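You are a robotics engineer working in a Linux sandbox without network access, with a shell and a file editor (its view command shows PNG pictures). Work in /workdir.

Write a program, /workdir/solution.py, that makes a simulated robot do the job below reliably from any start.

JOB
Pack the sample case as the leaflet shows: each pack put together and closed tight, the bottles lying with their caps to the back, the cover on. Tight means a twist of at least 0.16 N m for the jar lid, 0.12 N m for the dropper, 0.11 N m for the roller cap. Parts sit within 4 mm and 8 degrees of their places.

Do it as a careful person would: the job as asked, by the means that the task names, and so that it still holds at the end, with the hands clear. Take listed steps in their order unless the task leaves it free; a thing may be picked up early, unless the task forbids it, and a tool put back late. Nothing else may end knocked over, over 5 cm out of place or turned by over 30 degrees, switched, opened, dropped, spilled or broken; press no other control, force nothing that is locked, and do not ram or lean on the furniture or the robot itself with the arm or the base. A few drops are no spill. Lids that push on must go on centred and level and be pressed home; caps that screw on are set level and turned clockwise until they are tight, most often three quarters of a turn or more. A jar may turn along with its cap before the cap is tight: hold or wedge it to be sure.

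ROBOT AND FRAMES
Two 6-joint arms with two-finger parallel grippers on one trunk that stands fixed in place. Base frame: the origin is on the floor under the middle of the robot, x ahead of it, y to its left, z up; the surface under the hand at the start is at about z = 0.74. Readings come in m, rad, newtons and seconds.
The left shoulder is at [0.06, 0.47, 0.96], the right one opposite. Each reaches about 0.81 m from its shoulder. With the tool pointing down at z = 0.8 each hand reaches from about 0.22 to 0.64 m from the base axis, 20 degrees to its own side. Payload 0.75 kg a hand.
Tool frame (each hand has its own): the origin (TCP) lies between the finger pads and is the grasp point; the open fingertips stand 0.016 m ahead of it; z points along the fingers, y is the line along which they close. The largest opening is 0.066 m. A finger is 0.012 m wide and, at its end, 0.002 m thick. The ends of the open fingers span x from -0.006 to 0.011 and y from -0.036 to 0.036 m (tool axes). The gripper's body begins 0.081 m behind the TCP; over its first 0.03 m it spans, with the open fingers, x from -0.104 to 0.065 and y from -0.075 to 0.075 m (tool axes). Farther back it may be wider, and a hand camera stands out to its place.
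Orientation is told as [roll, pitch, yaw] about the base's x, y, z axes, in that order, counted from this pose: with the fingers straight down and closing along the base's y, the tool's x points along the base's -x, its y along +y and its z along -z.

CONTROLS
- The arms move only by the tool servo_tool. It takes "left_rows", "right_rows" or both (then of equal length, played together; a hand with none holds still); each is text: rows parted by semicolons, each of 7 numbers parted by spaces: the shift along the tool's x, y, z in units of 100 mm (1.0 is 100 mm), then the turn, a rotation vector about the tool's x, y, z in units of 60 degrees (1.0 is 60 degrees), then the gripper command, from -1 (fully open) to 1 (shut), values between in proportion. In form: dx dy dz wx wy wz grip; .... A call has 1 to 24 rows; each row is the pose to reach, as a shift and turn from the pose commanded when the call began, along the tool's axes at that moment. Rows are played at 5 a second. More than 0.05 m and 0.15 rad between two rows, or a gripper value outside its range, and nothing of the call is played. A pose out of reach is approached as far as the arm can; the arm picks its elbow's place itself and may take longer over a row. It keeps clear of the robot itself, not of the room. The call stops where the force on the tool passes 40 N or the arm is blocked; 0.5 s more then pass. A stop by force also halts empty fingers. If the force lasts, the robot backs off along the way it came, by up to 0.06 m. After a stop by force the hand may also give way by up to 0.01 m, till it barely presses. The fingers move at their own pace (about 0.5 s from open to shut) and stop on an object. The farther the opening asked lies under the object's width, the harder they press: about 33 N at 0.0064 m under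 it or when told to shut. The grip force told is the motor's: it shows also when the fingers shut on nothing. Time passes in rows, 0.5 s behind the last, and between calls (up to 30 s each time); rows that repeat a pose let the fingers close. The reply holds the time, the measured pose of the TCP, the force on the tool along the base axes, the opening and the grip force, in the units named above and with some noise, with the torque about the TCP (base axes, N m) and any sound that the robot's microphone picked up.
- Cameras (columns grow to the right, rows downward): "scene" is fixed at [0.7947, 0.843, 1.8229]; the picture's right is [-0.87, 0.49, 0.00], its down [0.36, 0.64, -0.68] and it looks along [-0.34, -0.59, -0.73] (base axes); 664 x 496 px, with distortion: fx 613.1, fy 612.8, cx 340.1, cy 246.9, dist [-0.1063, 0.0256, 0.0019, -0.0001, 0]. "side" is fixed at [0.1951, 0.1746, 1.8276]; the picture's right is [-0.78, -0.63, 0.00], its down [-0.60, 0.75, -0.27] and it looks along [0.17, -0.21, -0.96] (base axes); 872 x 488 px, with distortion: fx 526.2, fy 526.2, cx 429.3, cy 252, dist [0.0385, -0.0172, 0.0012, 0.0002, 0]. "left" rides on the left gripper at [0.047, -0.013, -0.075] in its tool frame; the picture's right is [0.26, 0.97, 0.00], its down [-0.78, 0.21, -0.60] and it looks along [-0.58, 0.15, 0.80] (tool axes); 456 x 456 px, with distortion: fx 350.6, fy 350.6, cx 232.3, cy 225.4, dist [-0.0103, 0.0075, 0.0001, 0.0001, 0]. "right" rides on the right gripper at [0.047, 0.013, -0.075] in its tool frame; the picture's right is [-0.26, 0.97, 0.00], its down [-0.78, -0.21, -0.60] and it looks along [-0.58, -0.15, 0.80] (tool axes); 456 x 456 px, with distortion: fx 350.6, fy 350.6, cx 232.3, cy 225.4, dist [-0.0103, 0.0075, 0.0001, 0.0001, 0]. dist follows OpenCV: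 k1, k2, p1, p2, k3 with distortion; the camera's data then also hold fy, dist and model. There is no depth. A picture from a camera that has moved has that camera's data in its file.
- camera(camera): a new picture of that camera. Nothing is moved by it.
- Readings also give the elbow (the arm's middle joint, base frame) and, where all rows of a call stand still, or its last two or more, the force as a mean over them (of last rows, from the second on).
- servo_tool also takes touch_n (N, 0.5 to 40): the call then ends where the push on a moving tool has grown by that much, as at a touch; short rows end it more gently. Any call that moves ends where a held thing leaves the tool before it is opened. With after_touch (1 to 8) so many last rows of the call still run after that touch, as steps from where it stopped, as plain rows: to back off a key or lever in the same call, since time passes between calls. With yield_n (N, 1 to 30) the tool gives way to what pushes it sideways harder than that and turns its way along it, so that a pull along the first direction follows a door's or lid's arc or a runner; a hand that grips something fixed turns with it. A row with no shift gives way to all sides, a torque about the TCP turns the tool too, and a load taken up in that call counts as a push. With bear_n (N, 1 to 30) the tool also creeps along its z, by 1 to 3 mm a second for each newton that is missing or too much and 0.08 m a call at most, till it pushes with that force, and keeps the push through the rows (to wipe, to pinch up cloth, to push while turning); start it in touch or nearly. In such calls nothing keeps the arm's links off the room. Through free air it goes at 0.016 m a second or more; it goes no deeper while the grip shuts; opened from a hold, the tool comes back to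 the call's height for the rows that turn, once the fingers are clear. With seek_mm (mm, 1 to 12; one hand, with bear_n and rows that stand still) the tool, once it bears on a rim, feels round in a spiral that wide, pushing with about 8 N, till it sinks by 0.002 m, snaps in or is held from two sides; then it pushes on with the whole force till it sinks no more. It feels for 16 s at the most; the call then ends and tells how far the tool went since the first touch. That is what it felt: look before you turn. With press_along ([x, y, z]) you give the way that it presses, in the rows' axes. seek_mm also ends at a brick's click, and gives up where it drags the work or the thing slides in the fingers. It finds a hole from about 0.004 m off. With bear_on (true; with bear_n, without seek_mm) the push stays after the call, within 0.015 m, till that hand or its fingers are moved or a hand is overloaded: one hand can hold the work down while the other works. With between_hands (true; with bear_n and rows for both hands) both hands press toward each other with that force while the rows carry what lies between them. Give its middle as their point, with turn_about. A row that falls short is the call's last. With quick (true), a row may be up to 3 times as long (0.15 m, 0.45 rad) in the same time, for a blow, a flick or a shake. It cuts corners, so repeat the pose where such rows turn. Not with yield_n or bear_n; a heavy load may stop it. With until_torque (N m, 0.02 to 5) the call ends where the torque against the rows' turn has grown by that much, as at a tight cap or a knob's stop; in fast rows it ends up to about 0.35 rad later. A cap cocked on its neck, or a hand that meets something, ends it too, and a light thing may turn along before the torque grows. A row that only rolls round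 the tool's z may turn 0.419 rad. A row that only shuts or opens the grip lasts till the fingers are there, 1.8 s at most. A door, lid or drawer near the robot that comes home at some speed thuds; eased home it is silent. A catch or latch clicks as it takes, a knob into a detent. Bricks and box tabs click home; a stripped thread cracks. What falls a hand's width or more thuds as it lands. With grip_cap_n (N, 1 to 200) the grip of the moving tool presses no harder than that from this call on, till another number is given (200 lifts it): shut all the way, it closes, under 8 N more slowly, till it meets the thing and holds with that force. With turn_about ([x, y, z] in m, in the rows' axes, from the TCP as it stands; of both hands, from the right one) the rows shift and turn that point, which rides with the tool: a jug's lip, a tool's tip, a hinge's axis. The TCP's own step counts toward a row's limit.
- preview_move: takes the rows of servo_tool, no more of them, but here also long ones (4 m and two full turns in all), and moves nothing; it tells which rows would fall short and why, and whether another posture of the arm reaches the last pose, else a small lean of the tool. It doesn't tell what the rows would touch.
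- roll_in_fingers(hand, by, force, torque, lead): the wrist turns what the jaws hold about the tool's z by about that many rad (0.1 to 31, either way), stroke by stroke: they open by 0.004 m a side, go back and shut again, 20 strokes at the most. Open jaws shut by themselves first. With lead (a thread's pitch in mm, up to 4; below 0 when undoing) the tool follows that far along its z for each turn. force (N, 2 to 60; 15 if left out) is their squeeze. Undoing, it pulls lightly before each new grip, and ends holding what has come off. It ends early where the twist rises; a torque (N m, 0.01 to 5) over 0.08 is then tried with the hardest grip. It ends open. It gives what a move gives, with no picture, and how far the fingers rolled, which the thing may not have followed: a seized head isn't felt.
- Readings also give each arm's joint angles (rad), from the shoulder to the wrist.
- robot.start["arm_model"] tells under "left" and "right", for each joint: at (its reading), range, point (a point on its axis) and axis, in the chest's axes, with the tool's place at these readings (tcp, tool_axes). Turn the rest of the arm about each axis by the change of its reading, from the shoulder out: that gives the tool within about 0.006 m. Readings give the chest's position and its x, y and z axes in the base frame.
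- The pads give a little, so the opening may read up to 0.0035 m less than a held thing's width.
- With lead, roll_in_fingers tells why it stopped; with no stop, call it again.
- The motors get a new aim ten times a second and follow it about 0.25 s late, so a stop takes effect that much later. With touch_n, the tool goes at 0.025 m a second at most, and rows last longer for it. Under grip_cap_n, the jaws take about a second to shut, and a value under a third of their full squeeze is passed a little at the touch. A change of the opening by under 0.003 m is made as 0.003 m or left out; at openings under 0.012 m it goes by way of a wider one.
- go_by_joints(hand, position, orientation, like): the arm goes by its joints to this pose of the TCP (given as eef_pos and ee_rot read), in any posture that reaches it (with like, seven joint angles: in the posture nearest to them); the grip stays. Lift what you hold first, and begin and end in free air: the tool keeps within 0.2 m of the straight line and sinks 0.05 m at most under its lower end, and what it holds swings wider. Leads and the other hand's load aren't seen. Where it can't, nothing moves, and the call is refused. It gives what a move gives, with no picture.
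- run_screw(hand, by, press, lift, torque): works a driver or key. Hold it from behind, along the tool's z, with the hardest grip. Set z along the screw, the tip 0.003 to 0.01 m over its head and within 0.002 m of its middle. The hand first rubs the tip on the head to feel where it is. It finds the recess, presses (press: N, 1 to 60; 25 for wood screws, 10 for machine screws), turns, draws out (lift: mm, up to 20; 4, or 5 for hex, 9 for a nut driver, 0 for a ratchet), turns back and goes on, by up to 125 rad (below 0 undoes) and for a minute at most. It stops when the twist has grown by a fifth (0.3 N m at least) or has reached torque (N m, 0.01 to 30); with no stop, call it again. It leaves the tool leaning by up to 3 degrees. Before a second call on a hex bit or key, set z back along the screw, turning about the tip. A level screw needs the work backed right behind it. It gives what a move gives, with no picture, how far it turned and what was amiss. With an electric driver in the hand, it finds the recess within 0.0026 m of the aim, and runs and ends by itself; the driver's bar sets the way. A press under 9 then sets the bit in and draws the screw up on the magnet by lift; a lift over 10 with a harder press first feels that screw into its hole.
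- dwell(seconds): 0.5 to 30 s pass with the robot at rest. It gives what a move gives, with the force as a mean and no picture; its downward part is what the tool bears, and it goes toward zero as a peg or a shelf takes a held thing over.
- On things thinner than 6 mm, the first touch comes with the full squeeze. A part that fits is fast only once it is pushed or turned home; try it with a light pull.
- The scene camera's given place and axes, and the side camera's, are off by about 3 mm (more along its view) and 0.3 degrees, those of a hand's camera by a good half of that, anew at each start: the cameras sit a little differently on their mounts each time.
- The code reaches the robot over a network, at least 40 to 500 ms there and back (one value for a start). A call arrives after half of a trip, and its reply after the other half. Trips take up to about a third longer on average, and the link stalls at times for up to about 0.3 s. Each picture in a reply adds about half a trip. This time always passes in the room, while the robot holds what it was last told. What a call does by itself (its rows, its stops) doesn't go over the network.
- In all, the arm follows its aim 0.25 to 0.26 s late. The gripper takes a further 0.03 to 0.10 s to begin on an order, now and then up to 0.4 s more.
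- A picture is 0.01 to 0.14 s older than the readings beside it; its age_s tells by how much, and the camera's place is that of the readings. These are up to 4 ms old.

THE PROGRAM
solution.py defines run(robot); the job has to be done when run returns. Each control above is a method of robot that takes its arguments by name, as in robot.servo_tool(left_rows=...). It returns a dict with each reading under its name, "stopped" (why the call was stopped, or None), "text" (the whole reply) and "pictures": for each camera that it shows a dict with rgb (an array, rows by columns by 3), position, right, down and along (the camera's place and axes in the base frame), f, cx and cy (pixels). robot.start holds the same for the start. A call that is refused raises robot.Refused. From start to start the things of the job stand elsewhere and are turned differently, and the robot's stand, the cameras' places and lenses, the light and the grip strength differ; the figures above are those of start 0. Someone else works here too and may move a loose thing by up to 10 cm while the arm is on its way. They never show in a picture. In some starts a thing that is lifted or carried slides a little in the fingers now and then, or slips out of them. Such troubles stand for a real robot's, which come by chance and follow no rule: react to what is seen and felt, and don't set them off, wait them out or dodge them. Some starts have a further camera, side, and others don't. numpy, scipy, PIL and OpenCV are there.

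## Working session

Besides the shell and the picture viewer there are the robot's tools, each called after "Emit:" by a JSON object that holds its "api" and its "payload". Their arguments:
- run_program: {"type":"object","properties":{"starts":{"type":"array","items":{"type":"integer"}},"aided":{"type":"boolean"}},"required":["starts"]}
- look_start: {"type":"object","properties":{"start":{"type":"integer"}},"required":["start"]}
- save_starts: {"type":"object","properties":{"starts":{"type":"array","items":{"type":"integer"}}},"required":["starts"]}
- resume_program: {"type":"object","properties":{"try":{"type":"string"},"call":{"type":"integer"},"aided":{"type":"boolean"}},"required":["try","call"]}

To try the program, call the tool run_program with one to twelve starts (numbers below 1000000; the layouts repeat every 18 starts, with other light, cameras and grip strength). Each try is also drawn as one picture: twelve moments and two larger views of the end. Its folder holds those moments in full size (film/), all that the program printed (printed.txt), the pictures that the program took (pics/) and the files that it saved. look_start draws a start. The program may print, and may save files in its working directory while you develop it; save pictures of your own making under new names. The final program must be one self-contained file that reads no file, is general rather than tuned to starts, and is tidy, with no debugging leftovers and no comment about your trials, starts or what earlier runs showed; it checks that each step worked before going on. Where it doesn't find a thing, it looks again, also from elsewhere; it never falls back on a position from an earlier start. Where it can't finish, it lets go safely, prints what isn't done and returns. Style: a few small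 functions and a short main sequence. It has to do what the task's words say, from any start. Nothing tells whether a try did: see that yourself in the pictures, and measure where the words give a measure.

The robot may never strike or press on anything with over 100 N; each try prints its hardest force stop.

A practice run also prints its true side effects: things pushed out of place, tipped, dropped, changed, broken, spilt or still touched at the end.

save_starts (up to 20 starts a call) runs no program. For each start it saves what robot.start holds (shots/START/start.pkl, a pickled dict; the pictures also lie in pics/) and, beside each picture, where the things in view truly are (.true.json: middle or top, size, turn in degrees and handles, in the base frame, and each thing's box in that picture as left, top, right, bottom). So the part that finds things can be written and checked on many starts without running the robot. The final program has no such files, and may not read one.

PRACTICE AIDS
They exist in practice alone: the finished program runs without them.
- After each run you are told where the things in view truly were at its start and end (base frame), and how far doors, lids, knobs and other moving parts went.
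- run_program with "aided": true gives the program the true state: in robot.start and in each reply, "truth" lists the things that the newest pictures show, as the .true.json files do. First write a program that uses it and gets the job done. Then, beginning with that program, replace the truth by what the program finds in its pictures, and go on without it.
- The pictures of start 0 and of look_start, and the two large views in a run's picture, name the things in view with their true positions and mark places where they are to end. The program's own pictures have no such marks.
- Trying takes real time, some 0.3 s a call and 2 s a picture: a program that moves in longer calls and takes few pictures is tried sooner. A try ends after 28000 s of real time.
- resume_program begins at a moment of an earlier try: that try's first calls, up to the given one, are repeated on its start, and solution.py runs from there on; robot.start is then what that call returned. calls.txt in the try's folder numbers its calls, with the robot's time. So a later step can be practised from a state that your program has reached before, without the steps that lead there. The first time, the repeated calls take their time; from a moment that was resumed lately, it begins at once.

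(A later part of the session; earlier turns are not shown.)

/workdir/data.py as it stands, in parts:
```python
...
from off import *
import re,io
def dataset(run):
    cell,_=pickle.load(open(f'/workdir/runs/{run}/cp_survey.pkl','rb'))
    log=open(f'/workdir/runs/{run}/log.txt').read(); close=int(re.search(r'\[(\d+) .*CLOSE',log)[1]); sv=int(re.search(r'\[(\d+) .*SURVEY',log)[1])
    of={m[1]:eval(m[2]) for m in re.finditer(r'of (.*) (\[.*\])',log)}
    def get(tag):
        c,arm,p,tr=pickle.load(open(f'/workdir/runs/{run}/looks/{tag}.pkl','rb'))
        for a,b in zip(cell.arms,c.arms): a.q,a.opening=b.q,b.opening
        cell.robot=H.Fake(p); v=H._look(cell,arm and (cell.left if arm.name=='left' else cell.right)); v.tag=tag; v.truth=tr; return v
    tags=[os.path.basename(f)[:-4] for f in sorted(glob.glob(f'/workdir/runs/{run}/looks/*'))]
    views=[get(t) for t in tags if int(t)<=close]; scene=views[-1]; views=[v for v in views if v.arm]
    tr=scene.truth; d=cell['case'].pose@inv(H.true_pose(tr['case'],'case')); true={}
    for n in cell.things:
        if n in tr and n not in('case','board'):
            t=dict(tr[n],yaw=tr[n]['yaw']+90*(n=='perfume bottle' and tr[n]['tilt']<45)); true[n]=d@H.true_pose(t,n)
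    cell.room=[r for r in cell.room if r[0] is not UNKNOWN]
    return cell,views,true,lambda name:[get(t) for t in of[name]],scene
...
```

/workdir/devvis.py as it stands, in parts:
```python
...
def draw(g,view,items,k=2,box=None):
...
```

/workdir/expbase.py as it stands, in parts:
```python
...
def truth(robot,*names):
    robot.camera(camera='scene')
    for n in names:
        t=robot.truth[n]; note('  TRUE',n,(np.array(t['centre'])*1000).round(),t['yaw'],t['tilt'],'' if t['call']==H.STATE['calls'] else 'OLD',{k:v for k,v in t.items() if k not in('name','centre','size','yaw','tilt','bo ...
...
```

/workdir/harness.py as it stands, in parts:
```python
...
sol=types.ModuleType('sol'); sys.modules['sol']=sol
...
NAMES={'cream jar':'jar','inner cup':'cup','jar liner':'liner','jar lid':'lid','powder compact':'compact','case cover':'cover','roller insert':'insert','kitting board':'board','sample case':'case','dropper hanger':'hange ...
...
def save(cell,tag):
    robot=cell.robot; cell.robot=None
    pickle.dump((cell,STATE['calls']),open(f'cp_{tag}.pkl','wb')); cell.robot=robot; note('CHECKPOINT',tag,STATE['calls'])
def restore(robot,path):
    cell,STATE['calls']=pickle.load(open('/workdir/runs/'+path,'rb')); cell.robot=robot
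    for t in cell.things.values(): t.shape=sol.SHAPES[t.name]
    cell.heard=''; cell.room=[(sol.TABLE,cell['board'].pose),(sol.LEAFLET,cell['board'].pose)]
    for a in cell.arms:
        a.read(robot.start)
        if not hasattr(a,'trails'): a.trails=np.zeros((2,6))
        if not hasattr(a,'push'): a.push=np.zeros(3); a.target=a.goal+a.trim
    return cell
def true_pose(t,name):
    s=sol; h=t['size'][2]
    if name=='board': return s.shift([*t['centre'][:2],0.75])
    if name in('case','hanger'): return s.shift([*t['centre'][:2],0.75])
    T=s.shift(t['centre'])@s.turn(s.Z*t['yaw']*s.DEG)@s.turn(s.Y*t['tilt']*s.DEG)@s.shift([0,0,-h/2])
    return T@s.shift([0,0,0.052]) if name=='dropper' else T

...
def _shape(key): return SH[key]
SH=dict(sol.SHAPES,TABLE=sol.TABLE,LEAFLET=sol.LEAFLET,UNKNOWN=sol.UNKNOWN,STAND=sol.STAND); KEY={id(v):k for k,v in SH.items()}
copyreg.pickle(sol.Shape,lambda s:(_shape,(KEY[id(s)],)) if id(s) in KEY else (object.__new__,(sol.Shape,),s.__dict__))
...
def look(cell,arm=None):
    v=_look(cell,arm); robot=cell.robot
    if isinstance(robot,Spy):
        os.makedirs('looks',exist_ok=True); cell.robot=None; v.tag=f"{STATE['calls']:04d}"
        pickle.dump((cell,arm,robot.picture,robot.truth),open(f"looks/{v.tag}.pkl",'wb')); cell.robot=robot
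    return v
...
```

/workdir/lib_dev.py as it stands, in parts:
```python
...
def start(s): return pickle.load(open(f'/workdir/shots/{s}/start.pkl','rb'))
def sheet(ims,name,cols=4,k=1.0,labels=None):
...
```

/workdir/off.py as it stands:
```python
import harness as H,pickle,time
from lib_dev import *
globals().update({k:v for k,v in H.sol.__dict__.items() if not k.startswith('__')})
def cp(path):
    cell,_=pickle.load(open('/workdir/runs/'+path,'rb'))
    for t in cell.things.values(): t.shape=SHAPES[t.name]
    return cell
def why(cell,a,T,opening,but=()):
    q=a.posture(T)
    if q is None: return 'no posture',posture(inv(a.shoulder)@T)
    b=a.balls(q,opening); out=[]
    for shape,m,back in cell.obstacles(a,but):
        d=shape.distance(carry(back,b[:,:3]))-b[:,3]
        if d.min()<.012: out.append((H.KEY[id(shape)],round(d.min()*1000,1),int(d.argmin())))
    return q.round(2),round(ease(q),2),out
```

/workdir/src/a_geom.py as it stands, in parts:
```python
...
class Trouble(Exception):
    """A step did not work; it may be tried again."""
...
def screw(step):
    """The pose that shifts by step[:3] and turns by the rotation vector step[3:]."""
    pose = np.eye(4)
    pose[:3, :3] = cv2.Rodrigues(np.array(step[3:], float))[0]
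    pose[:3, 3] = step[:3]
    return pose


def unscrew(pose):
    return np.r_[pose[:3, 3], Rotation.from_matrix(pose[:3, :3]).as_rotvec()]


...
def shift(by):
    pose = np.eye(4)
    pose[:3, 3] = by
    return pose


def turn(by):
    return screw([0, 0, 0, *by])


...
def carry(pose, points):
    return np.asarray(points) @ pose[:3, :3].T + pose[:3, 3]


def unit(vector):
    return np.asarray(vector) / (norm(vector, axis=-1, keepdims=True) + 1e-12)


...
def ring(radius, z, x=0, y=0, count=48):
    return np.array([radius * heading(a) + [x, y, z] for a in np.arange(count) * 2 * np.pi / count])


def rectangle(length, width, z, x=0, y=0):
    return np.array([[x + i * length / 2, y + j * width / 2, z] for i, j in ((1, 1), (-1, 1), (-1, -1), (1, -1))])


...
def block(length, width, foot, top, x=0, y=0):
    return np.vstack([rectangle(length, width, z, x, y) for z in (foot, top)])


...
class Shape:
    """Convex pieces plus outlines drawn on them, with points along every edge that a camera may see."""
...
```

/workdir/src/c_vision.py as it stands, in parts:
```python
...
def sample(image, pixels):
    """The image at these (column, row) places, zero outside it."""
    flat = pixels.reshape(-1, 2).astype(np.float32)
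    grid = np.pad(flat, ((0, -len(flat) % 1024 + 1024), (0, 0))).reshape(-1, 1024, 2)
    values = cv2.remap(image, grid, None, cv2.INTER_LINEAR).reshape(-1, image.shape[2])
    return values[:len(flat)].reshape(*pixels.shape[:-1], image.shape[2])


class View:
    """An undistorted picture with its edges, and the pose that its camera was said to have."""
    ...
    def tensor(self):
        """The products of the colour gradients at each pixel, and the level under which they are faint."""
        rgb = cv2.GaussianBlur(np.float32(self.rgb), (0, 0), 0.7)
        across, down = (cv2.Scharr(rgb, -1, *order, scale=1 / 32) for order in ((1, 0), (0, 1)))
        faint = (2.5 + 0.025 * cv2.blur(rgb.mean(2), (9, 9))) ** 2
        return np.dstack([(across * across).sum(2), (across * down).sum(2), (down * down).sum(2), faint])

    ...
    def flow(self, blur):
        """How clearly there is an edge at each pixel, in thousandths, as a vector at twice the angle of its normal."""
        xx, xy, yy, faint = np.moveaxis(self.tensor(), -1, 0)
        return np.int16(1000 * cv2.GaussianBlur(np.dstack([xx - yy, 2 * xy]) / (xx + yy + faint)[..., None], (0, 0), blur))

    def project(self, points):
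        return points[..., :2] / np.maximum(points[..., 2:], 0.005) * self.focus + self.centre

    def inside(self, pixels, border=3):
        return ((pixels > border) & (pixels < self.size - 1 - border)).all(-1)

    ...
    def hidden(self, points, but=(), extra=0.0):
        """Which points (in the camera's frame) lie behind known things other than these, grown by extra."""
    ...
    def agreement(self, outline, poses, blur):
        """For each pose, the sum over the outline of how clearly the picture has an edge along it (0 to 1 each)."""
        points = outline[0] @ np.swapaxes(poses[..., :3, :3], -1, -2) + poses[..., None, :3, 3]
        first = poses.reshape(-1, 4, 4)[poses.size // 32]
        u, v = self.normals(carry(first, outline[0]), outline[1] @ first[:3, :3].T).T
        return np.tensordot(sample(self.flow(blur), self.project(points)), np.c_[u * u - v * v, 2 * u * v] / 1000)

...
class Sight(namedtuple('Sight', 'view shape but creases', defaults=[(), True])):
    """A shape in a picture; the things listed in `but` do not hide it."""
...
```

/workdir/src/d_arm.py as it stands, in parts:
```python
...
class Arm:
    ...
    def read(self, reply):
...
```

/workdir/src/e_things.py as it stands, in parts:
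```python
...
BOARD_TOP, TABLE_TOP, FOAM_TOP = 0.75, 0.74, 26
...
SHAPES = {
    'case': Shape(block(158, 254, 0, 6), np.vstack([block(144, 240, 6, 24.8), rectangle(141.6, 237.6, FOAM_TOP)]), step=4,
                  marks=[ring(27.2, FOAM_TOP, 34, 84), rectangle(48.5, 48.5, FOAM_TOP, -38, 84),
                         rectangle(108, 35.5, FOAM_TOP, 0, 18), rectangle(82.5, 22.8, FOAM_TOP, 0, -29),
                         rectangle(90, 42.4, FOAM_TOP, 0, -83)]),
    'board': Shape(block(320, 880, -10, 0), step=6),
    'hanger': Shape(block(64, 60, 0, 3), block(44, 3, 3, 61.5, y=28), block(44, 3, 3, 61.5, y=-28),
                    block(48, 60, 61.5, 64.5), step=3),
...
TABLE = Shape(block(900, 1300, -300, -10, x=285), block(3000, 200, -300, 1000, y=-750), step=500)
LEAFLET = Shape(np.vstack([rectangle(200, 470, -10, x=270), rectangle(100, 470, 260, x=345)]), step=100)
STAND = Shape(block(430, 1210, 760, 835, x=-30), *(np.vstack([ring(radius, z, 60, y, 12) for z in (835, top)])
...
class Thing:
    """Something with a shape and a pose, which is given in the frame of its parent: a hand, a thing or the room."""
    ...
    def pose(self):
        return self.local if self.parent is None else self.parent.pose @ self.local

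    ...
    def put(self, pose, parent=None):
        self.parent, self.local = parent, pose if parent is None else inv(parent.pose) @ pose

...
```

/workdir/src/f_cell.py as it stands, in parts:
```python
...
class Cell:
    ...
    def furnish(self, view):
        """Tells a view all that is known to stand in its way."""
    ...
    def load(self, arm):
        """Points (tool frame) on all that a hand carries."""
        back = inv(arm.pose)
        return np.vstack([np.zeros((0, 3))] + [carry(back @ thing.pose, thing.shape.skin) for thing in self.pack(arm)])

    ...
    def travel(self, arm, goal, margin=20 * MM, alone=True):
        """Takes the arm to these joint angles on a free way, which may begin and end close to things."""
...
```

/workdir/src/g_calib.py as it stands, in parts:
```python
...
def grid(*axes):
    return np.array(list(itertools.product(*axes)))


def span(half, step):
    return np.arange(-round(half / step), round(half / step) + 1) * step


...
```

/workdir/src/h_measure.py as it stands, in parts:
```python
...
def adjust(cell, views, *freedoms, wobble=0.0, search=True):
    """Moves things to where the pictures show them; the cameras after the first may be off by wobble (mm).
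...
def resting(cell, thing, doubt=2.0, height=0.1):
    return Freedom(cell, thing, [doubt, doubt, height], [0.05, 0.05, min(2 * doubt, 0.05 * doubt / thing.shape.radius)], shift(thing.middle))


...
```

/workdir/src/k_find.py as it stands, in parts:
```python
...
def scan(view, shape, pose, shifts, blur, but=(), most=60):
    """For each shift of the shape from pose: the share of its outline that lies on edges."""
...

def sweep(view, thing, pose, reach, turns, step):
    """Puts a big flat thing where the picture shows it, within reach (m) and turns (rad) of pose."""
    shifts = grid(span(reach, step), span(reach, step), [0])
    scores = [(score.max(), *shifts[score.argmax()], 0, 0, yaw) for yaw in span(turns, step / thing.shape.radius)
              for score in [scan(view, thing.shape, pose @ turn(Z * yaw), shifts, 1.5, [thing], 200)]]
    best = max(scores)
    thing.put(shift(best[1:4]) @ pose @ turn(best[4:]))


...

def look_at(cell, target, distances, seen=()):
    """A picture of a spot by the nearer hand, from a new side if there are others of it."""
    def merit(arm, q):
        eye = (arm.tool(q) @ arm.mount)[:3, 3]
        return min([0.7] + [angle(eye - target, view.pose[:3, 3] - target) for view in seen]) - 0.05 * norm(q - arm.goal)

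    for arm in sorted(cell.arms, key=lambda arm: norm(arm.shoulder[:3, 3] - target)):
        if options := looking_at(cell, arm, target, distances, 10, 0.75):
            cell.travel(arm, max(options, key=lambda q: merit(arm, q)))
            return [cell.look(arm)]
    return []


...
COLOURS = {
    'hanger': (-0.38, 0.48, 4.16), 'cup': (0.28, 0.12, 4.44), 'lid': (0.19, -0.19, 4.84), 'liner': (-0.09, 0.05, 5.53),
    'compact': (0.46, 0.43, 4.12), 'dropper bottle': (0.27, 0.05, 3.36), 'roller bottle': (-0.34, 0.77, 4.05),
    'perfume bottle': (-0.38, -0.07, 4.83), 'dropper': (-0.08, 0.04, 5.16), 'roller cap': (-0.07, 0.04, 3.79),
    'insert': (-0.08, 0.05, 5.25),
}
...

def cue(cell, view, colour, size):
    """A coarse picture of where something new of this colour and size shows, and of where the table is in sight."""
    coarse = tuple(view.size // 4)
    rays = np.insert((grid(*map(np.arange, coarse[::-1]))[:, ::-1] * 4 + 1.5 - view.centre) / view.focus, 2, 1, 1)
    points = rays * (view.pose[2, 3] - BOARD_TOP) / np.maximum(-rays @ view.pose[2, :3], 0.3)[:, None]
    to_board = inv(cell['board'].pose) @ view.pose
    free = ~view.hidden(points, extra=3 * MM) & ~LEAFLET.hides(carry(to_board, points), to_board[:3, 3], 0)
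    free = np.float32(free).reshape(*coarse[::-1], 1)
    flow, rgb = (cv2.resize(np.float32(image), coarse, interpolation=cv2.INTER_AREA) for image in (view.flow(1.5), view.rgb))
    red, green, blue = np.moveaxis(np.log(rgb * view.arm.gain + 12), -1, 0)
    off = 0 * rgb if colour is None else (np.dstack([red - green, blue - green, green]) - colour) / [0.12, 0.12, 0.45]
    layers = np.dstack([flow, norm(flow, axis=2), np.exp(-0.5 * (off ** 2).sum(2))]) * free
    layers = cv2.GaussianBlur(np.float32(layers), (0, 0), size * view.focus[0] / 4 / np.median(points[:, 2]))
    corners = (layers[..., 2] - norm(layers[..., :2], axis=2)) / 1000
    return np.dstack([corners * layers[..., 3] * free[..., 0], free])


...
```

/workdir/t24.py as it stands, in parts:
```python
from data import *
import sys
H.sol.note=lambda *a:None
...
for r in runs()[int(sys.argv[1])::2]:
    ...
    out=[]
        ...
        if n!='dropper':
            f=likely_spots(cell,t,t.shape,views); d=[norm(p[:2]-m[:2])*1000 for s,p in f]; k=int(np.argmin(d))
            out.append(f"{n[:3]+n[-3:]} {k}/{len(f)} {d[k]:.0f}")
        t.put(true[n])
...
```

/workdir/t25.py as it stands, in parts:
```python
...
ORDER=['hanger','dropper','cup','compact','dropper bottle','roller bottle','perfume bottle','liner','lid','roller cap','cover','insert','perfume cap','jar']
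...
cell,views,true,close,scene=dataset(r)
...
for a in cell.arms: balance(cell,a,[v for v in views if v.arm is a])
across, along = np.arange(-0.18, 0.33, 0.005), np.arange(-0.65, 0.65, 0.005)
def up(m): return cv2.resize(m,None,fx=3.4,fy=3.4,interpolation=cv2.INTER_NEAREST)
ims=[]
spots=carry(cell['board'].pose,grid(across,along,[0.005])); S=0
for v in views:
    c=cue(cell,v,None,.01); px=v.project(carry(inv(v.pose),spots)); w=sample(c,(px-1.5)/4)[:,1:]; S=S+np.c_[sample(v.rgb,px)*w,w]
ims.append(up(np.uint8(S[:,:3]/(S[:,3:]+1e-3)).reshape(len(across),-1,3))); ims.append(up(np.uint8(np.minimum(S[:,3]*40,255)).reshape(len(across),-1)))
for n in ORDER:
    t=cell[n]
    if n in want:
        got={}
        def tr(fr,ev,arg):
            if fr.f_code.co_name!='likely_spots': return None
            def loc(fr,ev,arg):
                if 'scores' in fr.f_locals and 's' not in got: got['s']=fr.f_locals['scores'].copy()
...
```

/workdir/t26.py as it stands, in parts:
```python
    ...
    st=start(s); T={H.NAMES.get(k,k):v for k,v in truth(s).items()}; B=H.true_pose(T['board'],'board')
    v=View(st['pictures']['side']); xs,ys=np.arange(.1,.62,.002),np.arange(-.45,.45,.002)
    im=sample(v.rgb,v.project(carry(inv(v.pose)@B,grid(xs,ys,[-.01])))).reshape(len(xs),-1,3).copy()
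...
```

View /workdir/view/a.png

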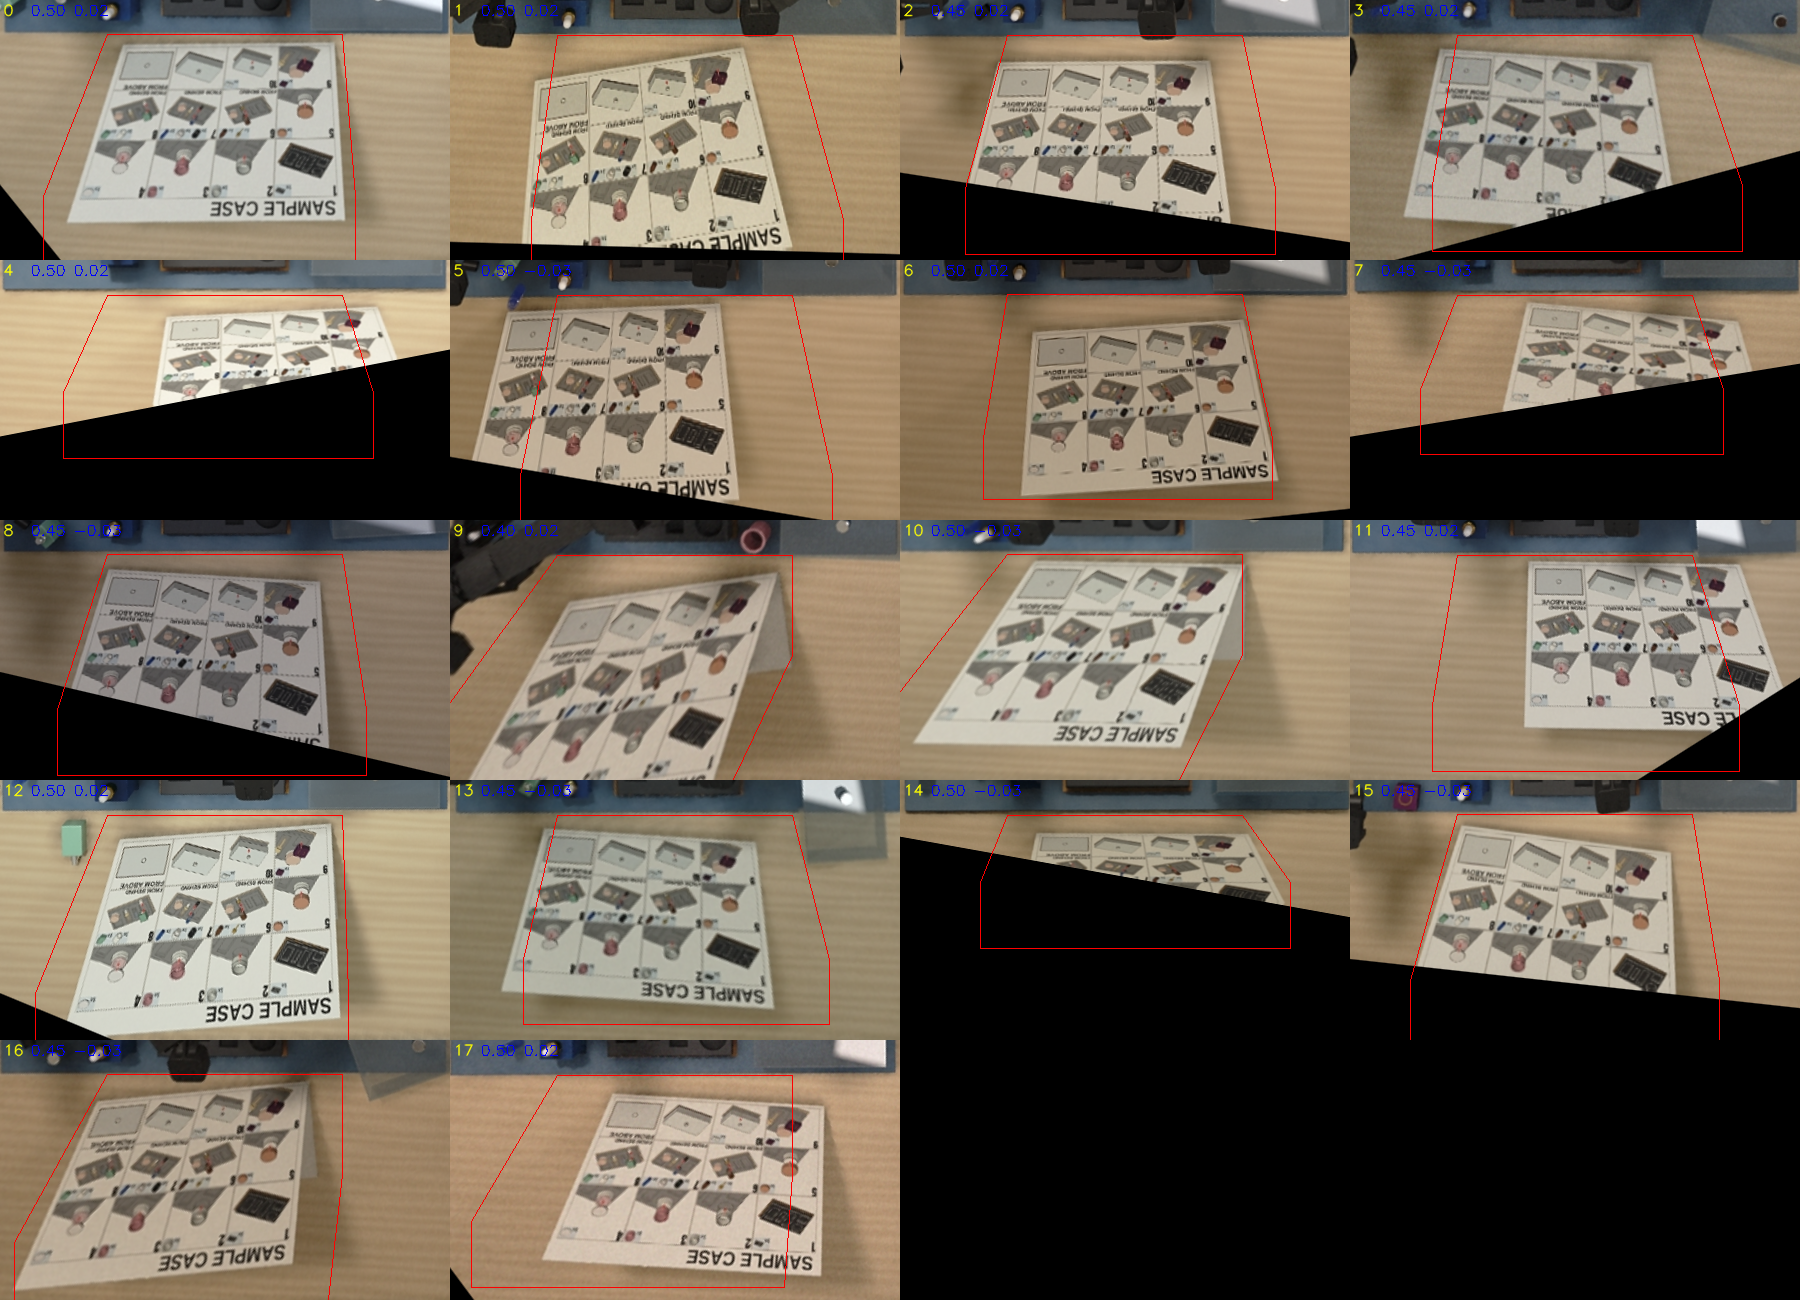

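```bash
cd /workdir && cat > t27.py <<'P'
from off import *
H.sol.note=lambda *a:None
def build(s): return Shape(np.vstack([rectangle(2,s['w'],s['z']),rectangle(2,s['w'],s['h'],x=s['d'])]),step=8)
data=[]
for n in (0,1,3,5,9,12,13,16):
    st=start(n); T={H.NAMES.get(k,k):v for k,v in truth(n).items()}; B=H.true_pose(T['board'],'board')
    data.append(([View(st['pictures'][k]) for k in('scene','side')],B))
View.flow=lru_cache(100)(View.flow.__wrapped__); View.tensor=lru_cache(100)(View.tensor.__wrapped__)
shifts=grid(span(.05,.006),span(.16,.006),[0])
def best(sh,vs,B):
    out=[]
    for yaw in span(10*DEG,1.5*DEG):
        P=B@shift([.2,0,0])@turn(Z*yaw); sc=sum(scan(v,sh,P,shifts,3,most=80) for v in vs); out.append((sc.max(),*shifts[sc.argmax()],yaw))
    return max(out)
R=[]
for h in (220,250,280,310):
    for d in (70,100,130,160):
        s=dict(w=430,z=-8,h=h,d=d); sh=build(s); R.append((round(np.mean([best(sh,*x)[0] for x in data[:3]]),3),h,d))
print(sorted(R)[::-1][:5]); s.update(h=max(R)[1],d=max(R)[2])
P=[B@shift([.2,0,0])@shift(b[1:4])@turn(Z*b[4]) for vs,B in data for b in [best(build(s),vs,B)]]
def score(s,keep=False):
    sh=build(s); m=0
    for k,((vs,B),p) in enumerate(zip(data,P)):
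        f=fit([Sight(v,sh) for v in vs],lambda x:[inv(v.pose)@p@screw(x) for v in vs],[.01,.01,0,0,0,.03],(8,6,4,3,3)); m+=f.match.sum()/f.count.sum()/len(P)
        if keep: P[k]=p@screw(f.x)
    return m
for step in (10,6,3,2):
    for k in s: s[k]=max((score({**s,k:s[k]+d*step}),s[k]+d*step) for d in(-1,0,1))[1]
    print(s,score(s,True))
for (vs,B),p in zip(data,P): print((unscrew(inv(B)@p)*[1e3,1e3,1e3,57,57,57]).round())
from devvis import draw
sheet([draw(H.sol.__dict__,vs[0],[(build(s),inv(vs[0].pose)@p)],1) for (vs,B),p in zip(data,P)][:6],'a',3,.9)
P
python3 t27.py
```

```text
[(np.float64(0.78), 280, 160), (np.float64(0.77), 250, 160), (np.float64(0.752), 310, 160), (np.float64(0.737), 220, 130), (np.float64(0.718), 280, 130)]
{'w': 420, 'z': 2, 'h': 270, 'd': 150} 0.6506430308124238
{'w': 420, 'z': -4, 'h': 264, 'd': 150} 0.7210033843222601
{'w': 420, 'z': -4, 'h': 261, 'd': 150} 0.7477277102642879
{'w': 420, 'z': -2, 'h': 259, 'd': 150} 0.7653150442906068
[186.   7.   0.   0.   0.   1.]
[222. -73.   0.   0.   0.   9.]
[199. -61.   0.   0.   0.  -4.]
[ 193. -120.    0.    0.    0.    2.]
[227.   1.   0.   0.   0.   8.]
[208.   1.   0.   0.   0.   4.]
[208. -53.   0.   0.   0.  -4.]
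[198. -43.   0.   0.   0.   5.]
```

View /workdir/view/a.png

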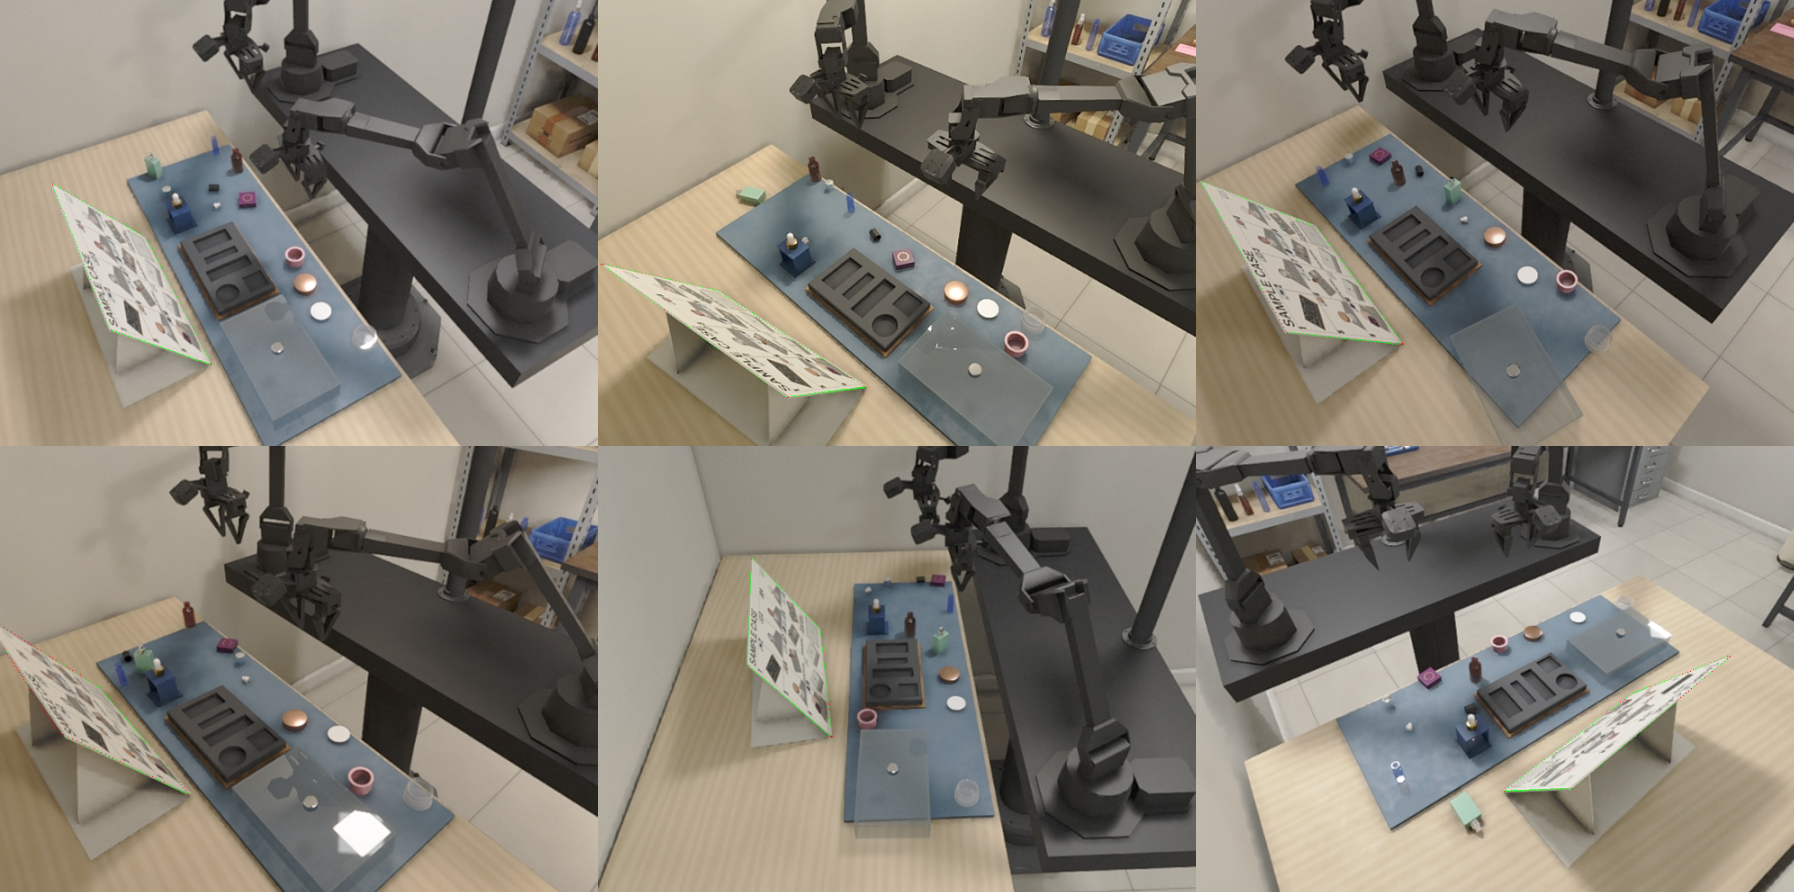

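```bash
cd /workdir && cat > ed.py <<'P'
def sub(p,a,b):
    p='/workdir/'+p; s=open(p).read(); assert s.count(a)==1,(p,a,s.count(a)); open(p,'w').write(s.replace(a,b))
def cut(p,a,b,new):
    """replaces from the start of a up to the start of b (or the end)"""
    p='/workdir/'+p; s=open(p).read(); i=s.index(a); j=s.index(b,i+1) if b else len(s); open(p,'w').write(s[:i]+new+s[j:])
P
cat > t28.py <<'P'
from off import *
H.sol.note=lambda *a:None
def build(s): return Shape(np.vstack([rectangle(2,420,-2),rectangle(2,420,259,x=150)]),block(s['d'],s['w'],-10,s['t'],x=s['d']/2+s['x']),step=8)
data=[];P=[]
for n,x,y,a in ((0,186,7,1),(1,222,-73,9),(3,199,-61,-4),(5,193,-120,2),(9,227,1,8),(12,208,1,4)):
    st=start(n); T={H.NAMES.get(k,k):v for k,v in truth(n).items()}; B=H.true_pose(T['board'],'board')
    data.append([View(st['pictures'][k]) for k in('scene','side')]); P.append(B@screw([x*MM,y*MM,0,0,0,a*DEG]))
View.tensor=lru_cache(100)(View.tensor.__wrapped__)
def score(s):
    sh=build(s); m=0
    for vs,p in zip(data,P):
        f=fit([Sight(v,sh) for v in vs],lambda x:[inv(v.pose)@p@screw(x) for v in vs],[.01,.01,0,0,0,.03],(5,3,3)); m+=f.match.sum()/f.count.sum()/len(P)
    return m
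s=dict(d=170,w=420,t=-7,x=0)
for step in (8,4,2):
    for k in 'dwx': s[k]=max((score({**s,k:s[k]+d*step}),s[k]+d*step) for d in(-3,-2,-1,0,1,2,3))[1]
    print(s,score(s))
P
python3 t28.py
```

```text
{'d': 186, 'w': 412, 't': -7, 'x': 8} 0.6535298463129272
{'d': 182, 'w': 416, 't': -7, 'x': 8} 0.6908707423744677
{'d': 182, 'w': 416, 't': -7, 'x': 8} 0.6908707423744677
```

```bash
cd /workdir && python3 - <<'P'
from ed import *
cut('src/e_things.py',"LEAFLET = ","STAND = ","")
sub('src/e_things.py',"    'hanger': Shape(","""    'leaflet': Shape(np.vstack([rectangle(2, 420, -2), rectangle(2, 420, 259, x=150)]), block(182, 418, -10, -7, x=99), step=8),
    'hanger': Shape(""")
cut('src/k_find.py',"def sweep","def look_at",'''def sweep(cell, view, thing, pose, reach, turns):
    """Puts a big thing where the picture shows it, within reach (m) and turns (rad) of pose; tells if it is there."""
    shifts = grid(span(reach, 4 * MM), span(reach, 4 * MM), [0])
    best = max((score.max(), *shifts[score.argmax()], 0, 0, yaw) for yaw in span(turns, 4 * MM / thing.shape.radius)
               for score in [scan(view, thing.shape, pose @ turn(Z * yaw), shifts, 1.5, [thing], 150)])
    thing.put(shift(best[1:4]) @ pose @ turn(best[4:]))
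    return adjust(cell, [view], resting(cell, thing, 3), search=False)[0].share > 0.3


def find_case(cell):
    """Finds the board, the case and the leaflet with the scene camera, swinging the arms out of its way if need be."""
    board, case, leaflet = cell['board'], cell['case'], cell['leaflet']
    for waist in (0, 1.4, 0.7):
        for arm in cell.arms[::-1]:
            cell.travel(arm, arm.home - np.eye(6)[0] * waist * arm.side, alone=False)
        view = cell.look()
        if (sweep(cell, view, board, shift([0.45, 0, BOARD_TOP]), 0.16, 8 * DEG)
                and sweep(cell, view, case, board.pose, 0.16, 25 * DEG)
                and sweep(cell, view, leaflet, board.pose @ shift(X * 0.25), 0.18, 15 * DEG)):
            return cell.room.append((TABLE, board.pose))
        board.local = case.local = leaflet.local = None
    raise Trouble('found no case')


''')
cut('src/k_find.py',"def cue(",None,'''RIMS = {'jar': (26.2, 18), 'cup': (24, 28), 'liner': (23.6, 8), 'lid': (26.5, 16), 'perfume cap': (11.3, 27), 'cover': (11.7, 74)}
SPOTS = np.stack(np.meshgrid(np.arange(-0.17, 0.32, 0.005), np.arange(-0.64, 0.64, 0.005), [0], indexing='ij'), -1)[:, :, 0]


def ground(cell, points):
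    """The level of table, board or foam under these points."""
    def over(name):
        return (abs(carry(inv(cell[name].pose), points)[..., :2]) < cell[name].shape.corners.max(0)[:2]).all(-1)

    return np.where(over('case'), BOARD_TOP + FOAM_TOP * MM, np.where(over('board'), BOARD_TOP, TABLE_TOP))


def cue_map(cell, views, height, cue):
    """The mean of cue(view, points) over the near views, for points at this height over each spot of the table."""
    spots = carry(cell['board'].pose, SPOTS.reshape(-1, 3))
    spots[:, 2] = ground(cell, spots) + height
    sums, counts = np.zeros((2, len(spots)))
    for view in views:
        points = carry(inv(view.pose), spots)
        near = np.flatnonzero(view.inside(view.project(points), 8) & (norm(points, axis=1) < 0.5)
                              & (unit(view.pose[:3, 3] - spots)[:, 2] > 0.55))
        near = near[~view.hidden(points[near], extra=2 * MM)]
        if len(near):
            sums[near] += cue(view, points[near])
            counts[near] += 1
    return (sums / (counts + 0.5)).reshape(SPOTS.shape[:2])


def colour_map(cell, views, colour, height, size):
    """How much each spot looks like the middle of a patch of this colour and size."""
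    def likeness(view, points):
        red, green, blue = np.log(sample(cv2.blur(view.rgb, (3, 3)), view.project(points)) * view.arm.gain + 12).T
        return np.exp(-0.5 * (((np.c_[red - green, blue - green, green] - colour) / [0.1, 0.1, 0.45]) ** 2).sum(1))

    alike = cue_map(cell, views, height, likeness)
    return cv2.GaussianBlur(alike, (0, 0), size / 0.01) - cv2.GaussianBlur(alike, (0, 0), size / 0.004)


def rim_map(cell, views, radius, height):
    """How clearly there is a level circle of this radius round each spot."""
    rim = ring(radius, 0, count=20)

    def roundness(view, points):
        poses = np.repeat([inv(view.pose)], len(points), 0)
        poses[:, :3, 3] = points
        return np.max([view.agreement((rim + nudge, np.cross(rim, Z)), poses, 1.5)
                       for nudge in grid([-1.25, 1.25], [-1.25, 1.25], [0]) * MM], axis=0) / len(rim)

    return cue_map(cell, views, height, roundness)


def likely_spots(cell, thing, views):
    """The places on the table where the pictures most look like a thing, or like one of the things on it."""
    for view in views:
        cell.furnish(view)
    low, high = np.sort(np.ptp(thing.shape.corners, axis=0))[[0, 2]] / 2
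    maps = [np.maximum(*(colour_map(cell, views, COLOURS[thing.name], z, max(low, 0.008)) for z in (low, high)))] if thing.name in COLOURS else []
    maps += [rim_map(cell, views, *np.multiply(RIMS[thing.name], MM))] if thing.name in RIMS else []
    found = []
    for scores in maps:
        for _ in range(4):
            spot = SPOTS.reshape(-1, 3)[scores.argmax()]
            found.append((scores.max(),carry(cell['board'].pose, spot)))
            scores[norm(SPOTS - spot, axis=2) < 0.03] = -1
    return found
''')
sub('src/k_find.py',"'insert': (-0.08, 0.05, 5.25),","'insert': (-0.08, 0.05, 5.25), 'perfume cap': (-0.06, 0, 5.1), 'jar': (-0.08, 0.04, 5.05),")
s=open('harness.py').read().replace("LEAFLET=sol.LEAFLET,","LEAFLET=sol.TABLE,").replace("dict(sol.SHAPES,TABLE=sol.TABLE,LEAFLET=sol.TABLE,","dict(sol.SHAPES,LEAFLET=sol.TABLE,TABLE=sol.TABLE,").replace(",(sol.LEAFLET,cell['board'].pose)]","]"); open('harness.py','w').write(s)
sub('data.py',"    views=[get(t)","""    cell.things['leaflet']=lf=Thing('leaflet',SHAPES['leaflet']); cache=f'/workdir/runs/{run}/leaflet.npy'
    if not os.path.exists(cache):
        ok=sweep(cell,get([t for t in tags if int(t)<=close][-1]),lf,cell['board'].pose@shift(X*.25),.18,15*DEG); np.save(cache,lf.pose); print(run,ok,(unscrew(inv(cell['board'].pose)@lf.pose)*[1e3,1e3,1e3,57,57,57]).round())
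    lf.put(np.load(cache))
    views=[get(t)""")
sub('data.py',"import re,io","import re,io,os")
sub('t24.py',"""f=likely_spots(cell,t,t.shape,views); d=[norm(p[:2]-m[:2])*1000 for s,p in f]; k=int(np.argmin(d))
            out.append(f"{n[:3]+n[-3:]} {k}/{len(f)} {d[k]:.0f}")""","""F=likely_spots(cell,t,views); o=n[:3]+n[-2:]
            for f in (F[:4],F[4:]):
                if f:
                    d=[norm(p[:2]-m[:2])*1000 for s,p in f]; k=int(np.argmin(d)); o+=f" {k}:{d[k]:.0f}" if k or d[k]>12 else ' .' if f[1][0]<.7*f[0][0] else ' ,'
            out.append(o)""")
P
python3 t24.py 0 > /tmp/0.txt & python3 t24.py 1; wait; cat /tmp/0.txt
```

```text
038_start20 True [211. -45.   0.  -0.   0.   1.]
20 haner 0:16|cupup . .|comct 1:22|drole ,|rolle .|perle 0:14|liner 1:295 .|lidid 0:16 .|rolap .|cover .|insrt .|perap . 1:0|jarar 0:16 1:4 14
038_start22 True [205.  92.  -0.  -0.  -0.   3.]
22 haner 1:15|cupup 0:13 .|comct 1:19|drole .|rolle .|perle 0:15|liner 2:14 1:4|lidid 2:17 .|rolap .|cover ,|insrt ,|perap 2:369 1:1|jarar 2:16 , 14
038_start24 True [223.  25.   0.  -0.  -0.   4.]
24 haner ,|cupup . ,|comct 0:20|drole .|rolle .|perle 0:13|liner 1:346 .|lidid 1:17 ,|rolap .|cover 1:0|insrt .|perap , ,|jarar 0:18 1:3 14
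038_start26 True [211. -25.  -0.  -0.  -0.  -4.]
26 haner 1:26|cupup . .|comct 2:22|drole 1:7|rolle .|perle 0:13|liner 3:16 .|lidid 1:14 .|rolap 1:8|cover ,|insrt .|perap 2:126 ,|jarar 0:456 1:1 13
039_start27 True [226.  -5.  -0.  -0.  -0.   8.]
27 haner 0:15|cupup . .|comct 1:21|drole .|rolle .|perle 0:14|liner 2:333 .|lidid 2:22 .|rolap .|cover .|insrt .|perap , 1:1|jarar 1:366 1:1 16
039_start29 True [184. 118.   0.   0.   0.  -1.]
29 haner 2:14|cupup . .|comct 0:23|drole .|rolle .|perle ,|liner 1:14 .|lidid 0:18 .|rolap 0:17|cover ,|insrt 1:5|perap , ,|jarar 0:16 1:14 15
039_start31 True [201. -56.   0.   0.  -0.  -4.]
31 haner 2:28|cupup . .|comct 1:21|drole 1:12|rolle .|perle ,|liner 1:14 ,|lidid 1:17 ,|rolap .|cover .|insrt .|perap 2:9 1:4|jarar 1:514 1:2 12
039_start33 True [217. -16.  -0.  -0.  -0.  -8.]
33 haner 1:14|cupup . .|comct ,|drole ,|rolle .|perle .|liner 3:14 .|lidid 2:14 .|rolap .|cover ,|insrt .|perap 1:6 1:2|jarar 2:16 1:1 13
039_start35 True [212.  90.  -0.  -0.  -0.  -4.]
35 haner 2:13|cupup 0:16 .|comct 1:18|drole .|rolle .|perle ,|liner 2:19 .|lidid 1:17 .|rolap .|cover 1:1|insrt .|perap 1:359 1:2|jarar 0:22 2:7 13
038_start19 True [226. -72.   0.   0.   0.   9.]
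19 haner 1:14|cupup . .|comct 0:22|drole ,|rolle .|perle ,|liner 2:15 .|lidid 0:15 .|rolap .|cover ,|insrt .|perap 0:251 1:1|jarar 2:15 1:3 13
038_start21 True [206. -57.  -0.  -0.  -0.  -4.]
21 haner ,|cupup . ,|comct 2:22|drole .|rolle .|perle 0:13|liner 2:15 .|lidid 0:14 .|rolap .|cover ,|insrt .|perap . 1:1|jarar 0:16 2:5 14
038_start23 True [ 187. -117.   -0.   -0.   -0.    2.]
23 haner 3:10|cupup 0:15 .|comct 0:15|drole ,|rolle .|perle 1:11|liner 2:17 .|lidid 0:14 .|rolap .|cover ,|insrt .|perap 2:315 1:1|jarar 1:433 1:4 13
038_start25 True [205. 112.   0.   0.   0.  -6.]
25 haner 1:24|cupup . .|comct 0:16|drole 2:16|rolle .|perle 1:15|liner 0:264 .|lidid 0:15 .|rolap .|cover 1:1|insrt .|perap , 1:1|jarar 0:141 1:6 14
039_start18 True [179.   8.  -0.   0.  -0.   1.]
18 haner ,|cupup 0:16 ,|comct 1:18|drole .|rolle .|perle ,|liner 1:397 .|lidid 1:18 .|rolap .|cover 1:0|insrt .|perap , ,|jarar 0:403 1:2 13
039_start28 True [184.  34.   0.   0.   0.  -1.]
28 haner 0:22|cupup . .|comct 1:20|drole ,|rolle .|perle .|liner 3:16 .|lidid 1:19 .|rolap 0:13|cover ,|insrt ,|perap . 1:171|jarar 0:14 1:4 13
039_start30 True [206.  -2.  -0.   0.  -0.   4.]
30 haner 1:17|cupup . .|comct 1:18|drole .|rolle .|perle 2:15|liner 2:313 .|lidid 1:20 ,|rolap .|cover ,|insrt .|perap , 1:1|jarar 1:25 1:16 13
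039_start32 True [206.  31.  -0.  -0.  -0.  -1.]
32 haner 1:18|cupup . .|comct 0:18|drole .|rolle 0:14|perle .|liner 1:15 .|lidid 1:21 .|rolap .|cover .|insrt .|perap 0:554 1:325|jarar 1:14 1:13 13
039_start34 True [200. -41.   0.   0.  -0.   5.]
34 haner 1:15|cupup . .|comct 1:19|drole ,|rolle .|perle 0:13|liner 1:277 .|lidid 0:17 ,|rolap .|cover ,|insrt .|perap 2:320 1:3|jarar 0:19 1:10 13
```

```bash
cd /workdir && python3 - <<'P'
from ed import *
sub('src/k_find.py',"low, high = np.sort(np.ptp(thing.shape.corners, axis=0))[[0, 2]] / 2","low, size, high = np.sort(np.ptp(thing.shape.corners, axis=0)) / 2")
sub('src/k_find.py',"z, max(low, 0.008))","z, size)")
cut('t25.py',"across, along =",None,'''def up(m): return cv2.resize(m,None,fx=3.4,fy=3.4,interpolation=cv2.INTER_NEAREST)
ims=[];lab=[]
for n in ORDER:
    t=cell[n]
    if n in want:
        for v in views: cell.furnish(v)
        low,size,high=np.sort(np.ptp(t.shape.corners,axis=0))/2
        for s in ([colour_map(cell,views,COLOURS[n],low,size)] if n in COLOURS else [])+([rim_map(cell,views,*np.multiply(RIMS[n],MM))] if n in RIMS else []):
            im=np.dstack([up(np.uint8(255*(np.maximum(s,0)/s.max())**1))]*3)
            m=carry(inv(cell['board'].pose)@true[n],t.shape.middle); cv2.circle(im,(int((m[1]+.6425)/.005*3.4),int((m[0]+.1725)/.005*3.4)),16,(255,0,0),1); ims.append(im); lab.append(f'{n} {s.max():.2f}')
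    t.put(true[n])
sheet(ims,'a',2,1,lab)
''')
P
python3 t25.py 32 hanger cover perfume_cap jar
```

```text
(no output)
```

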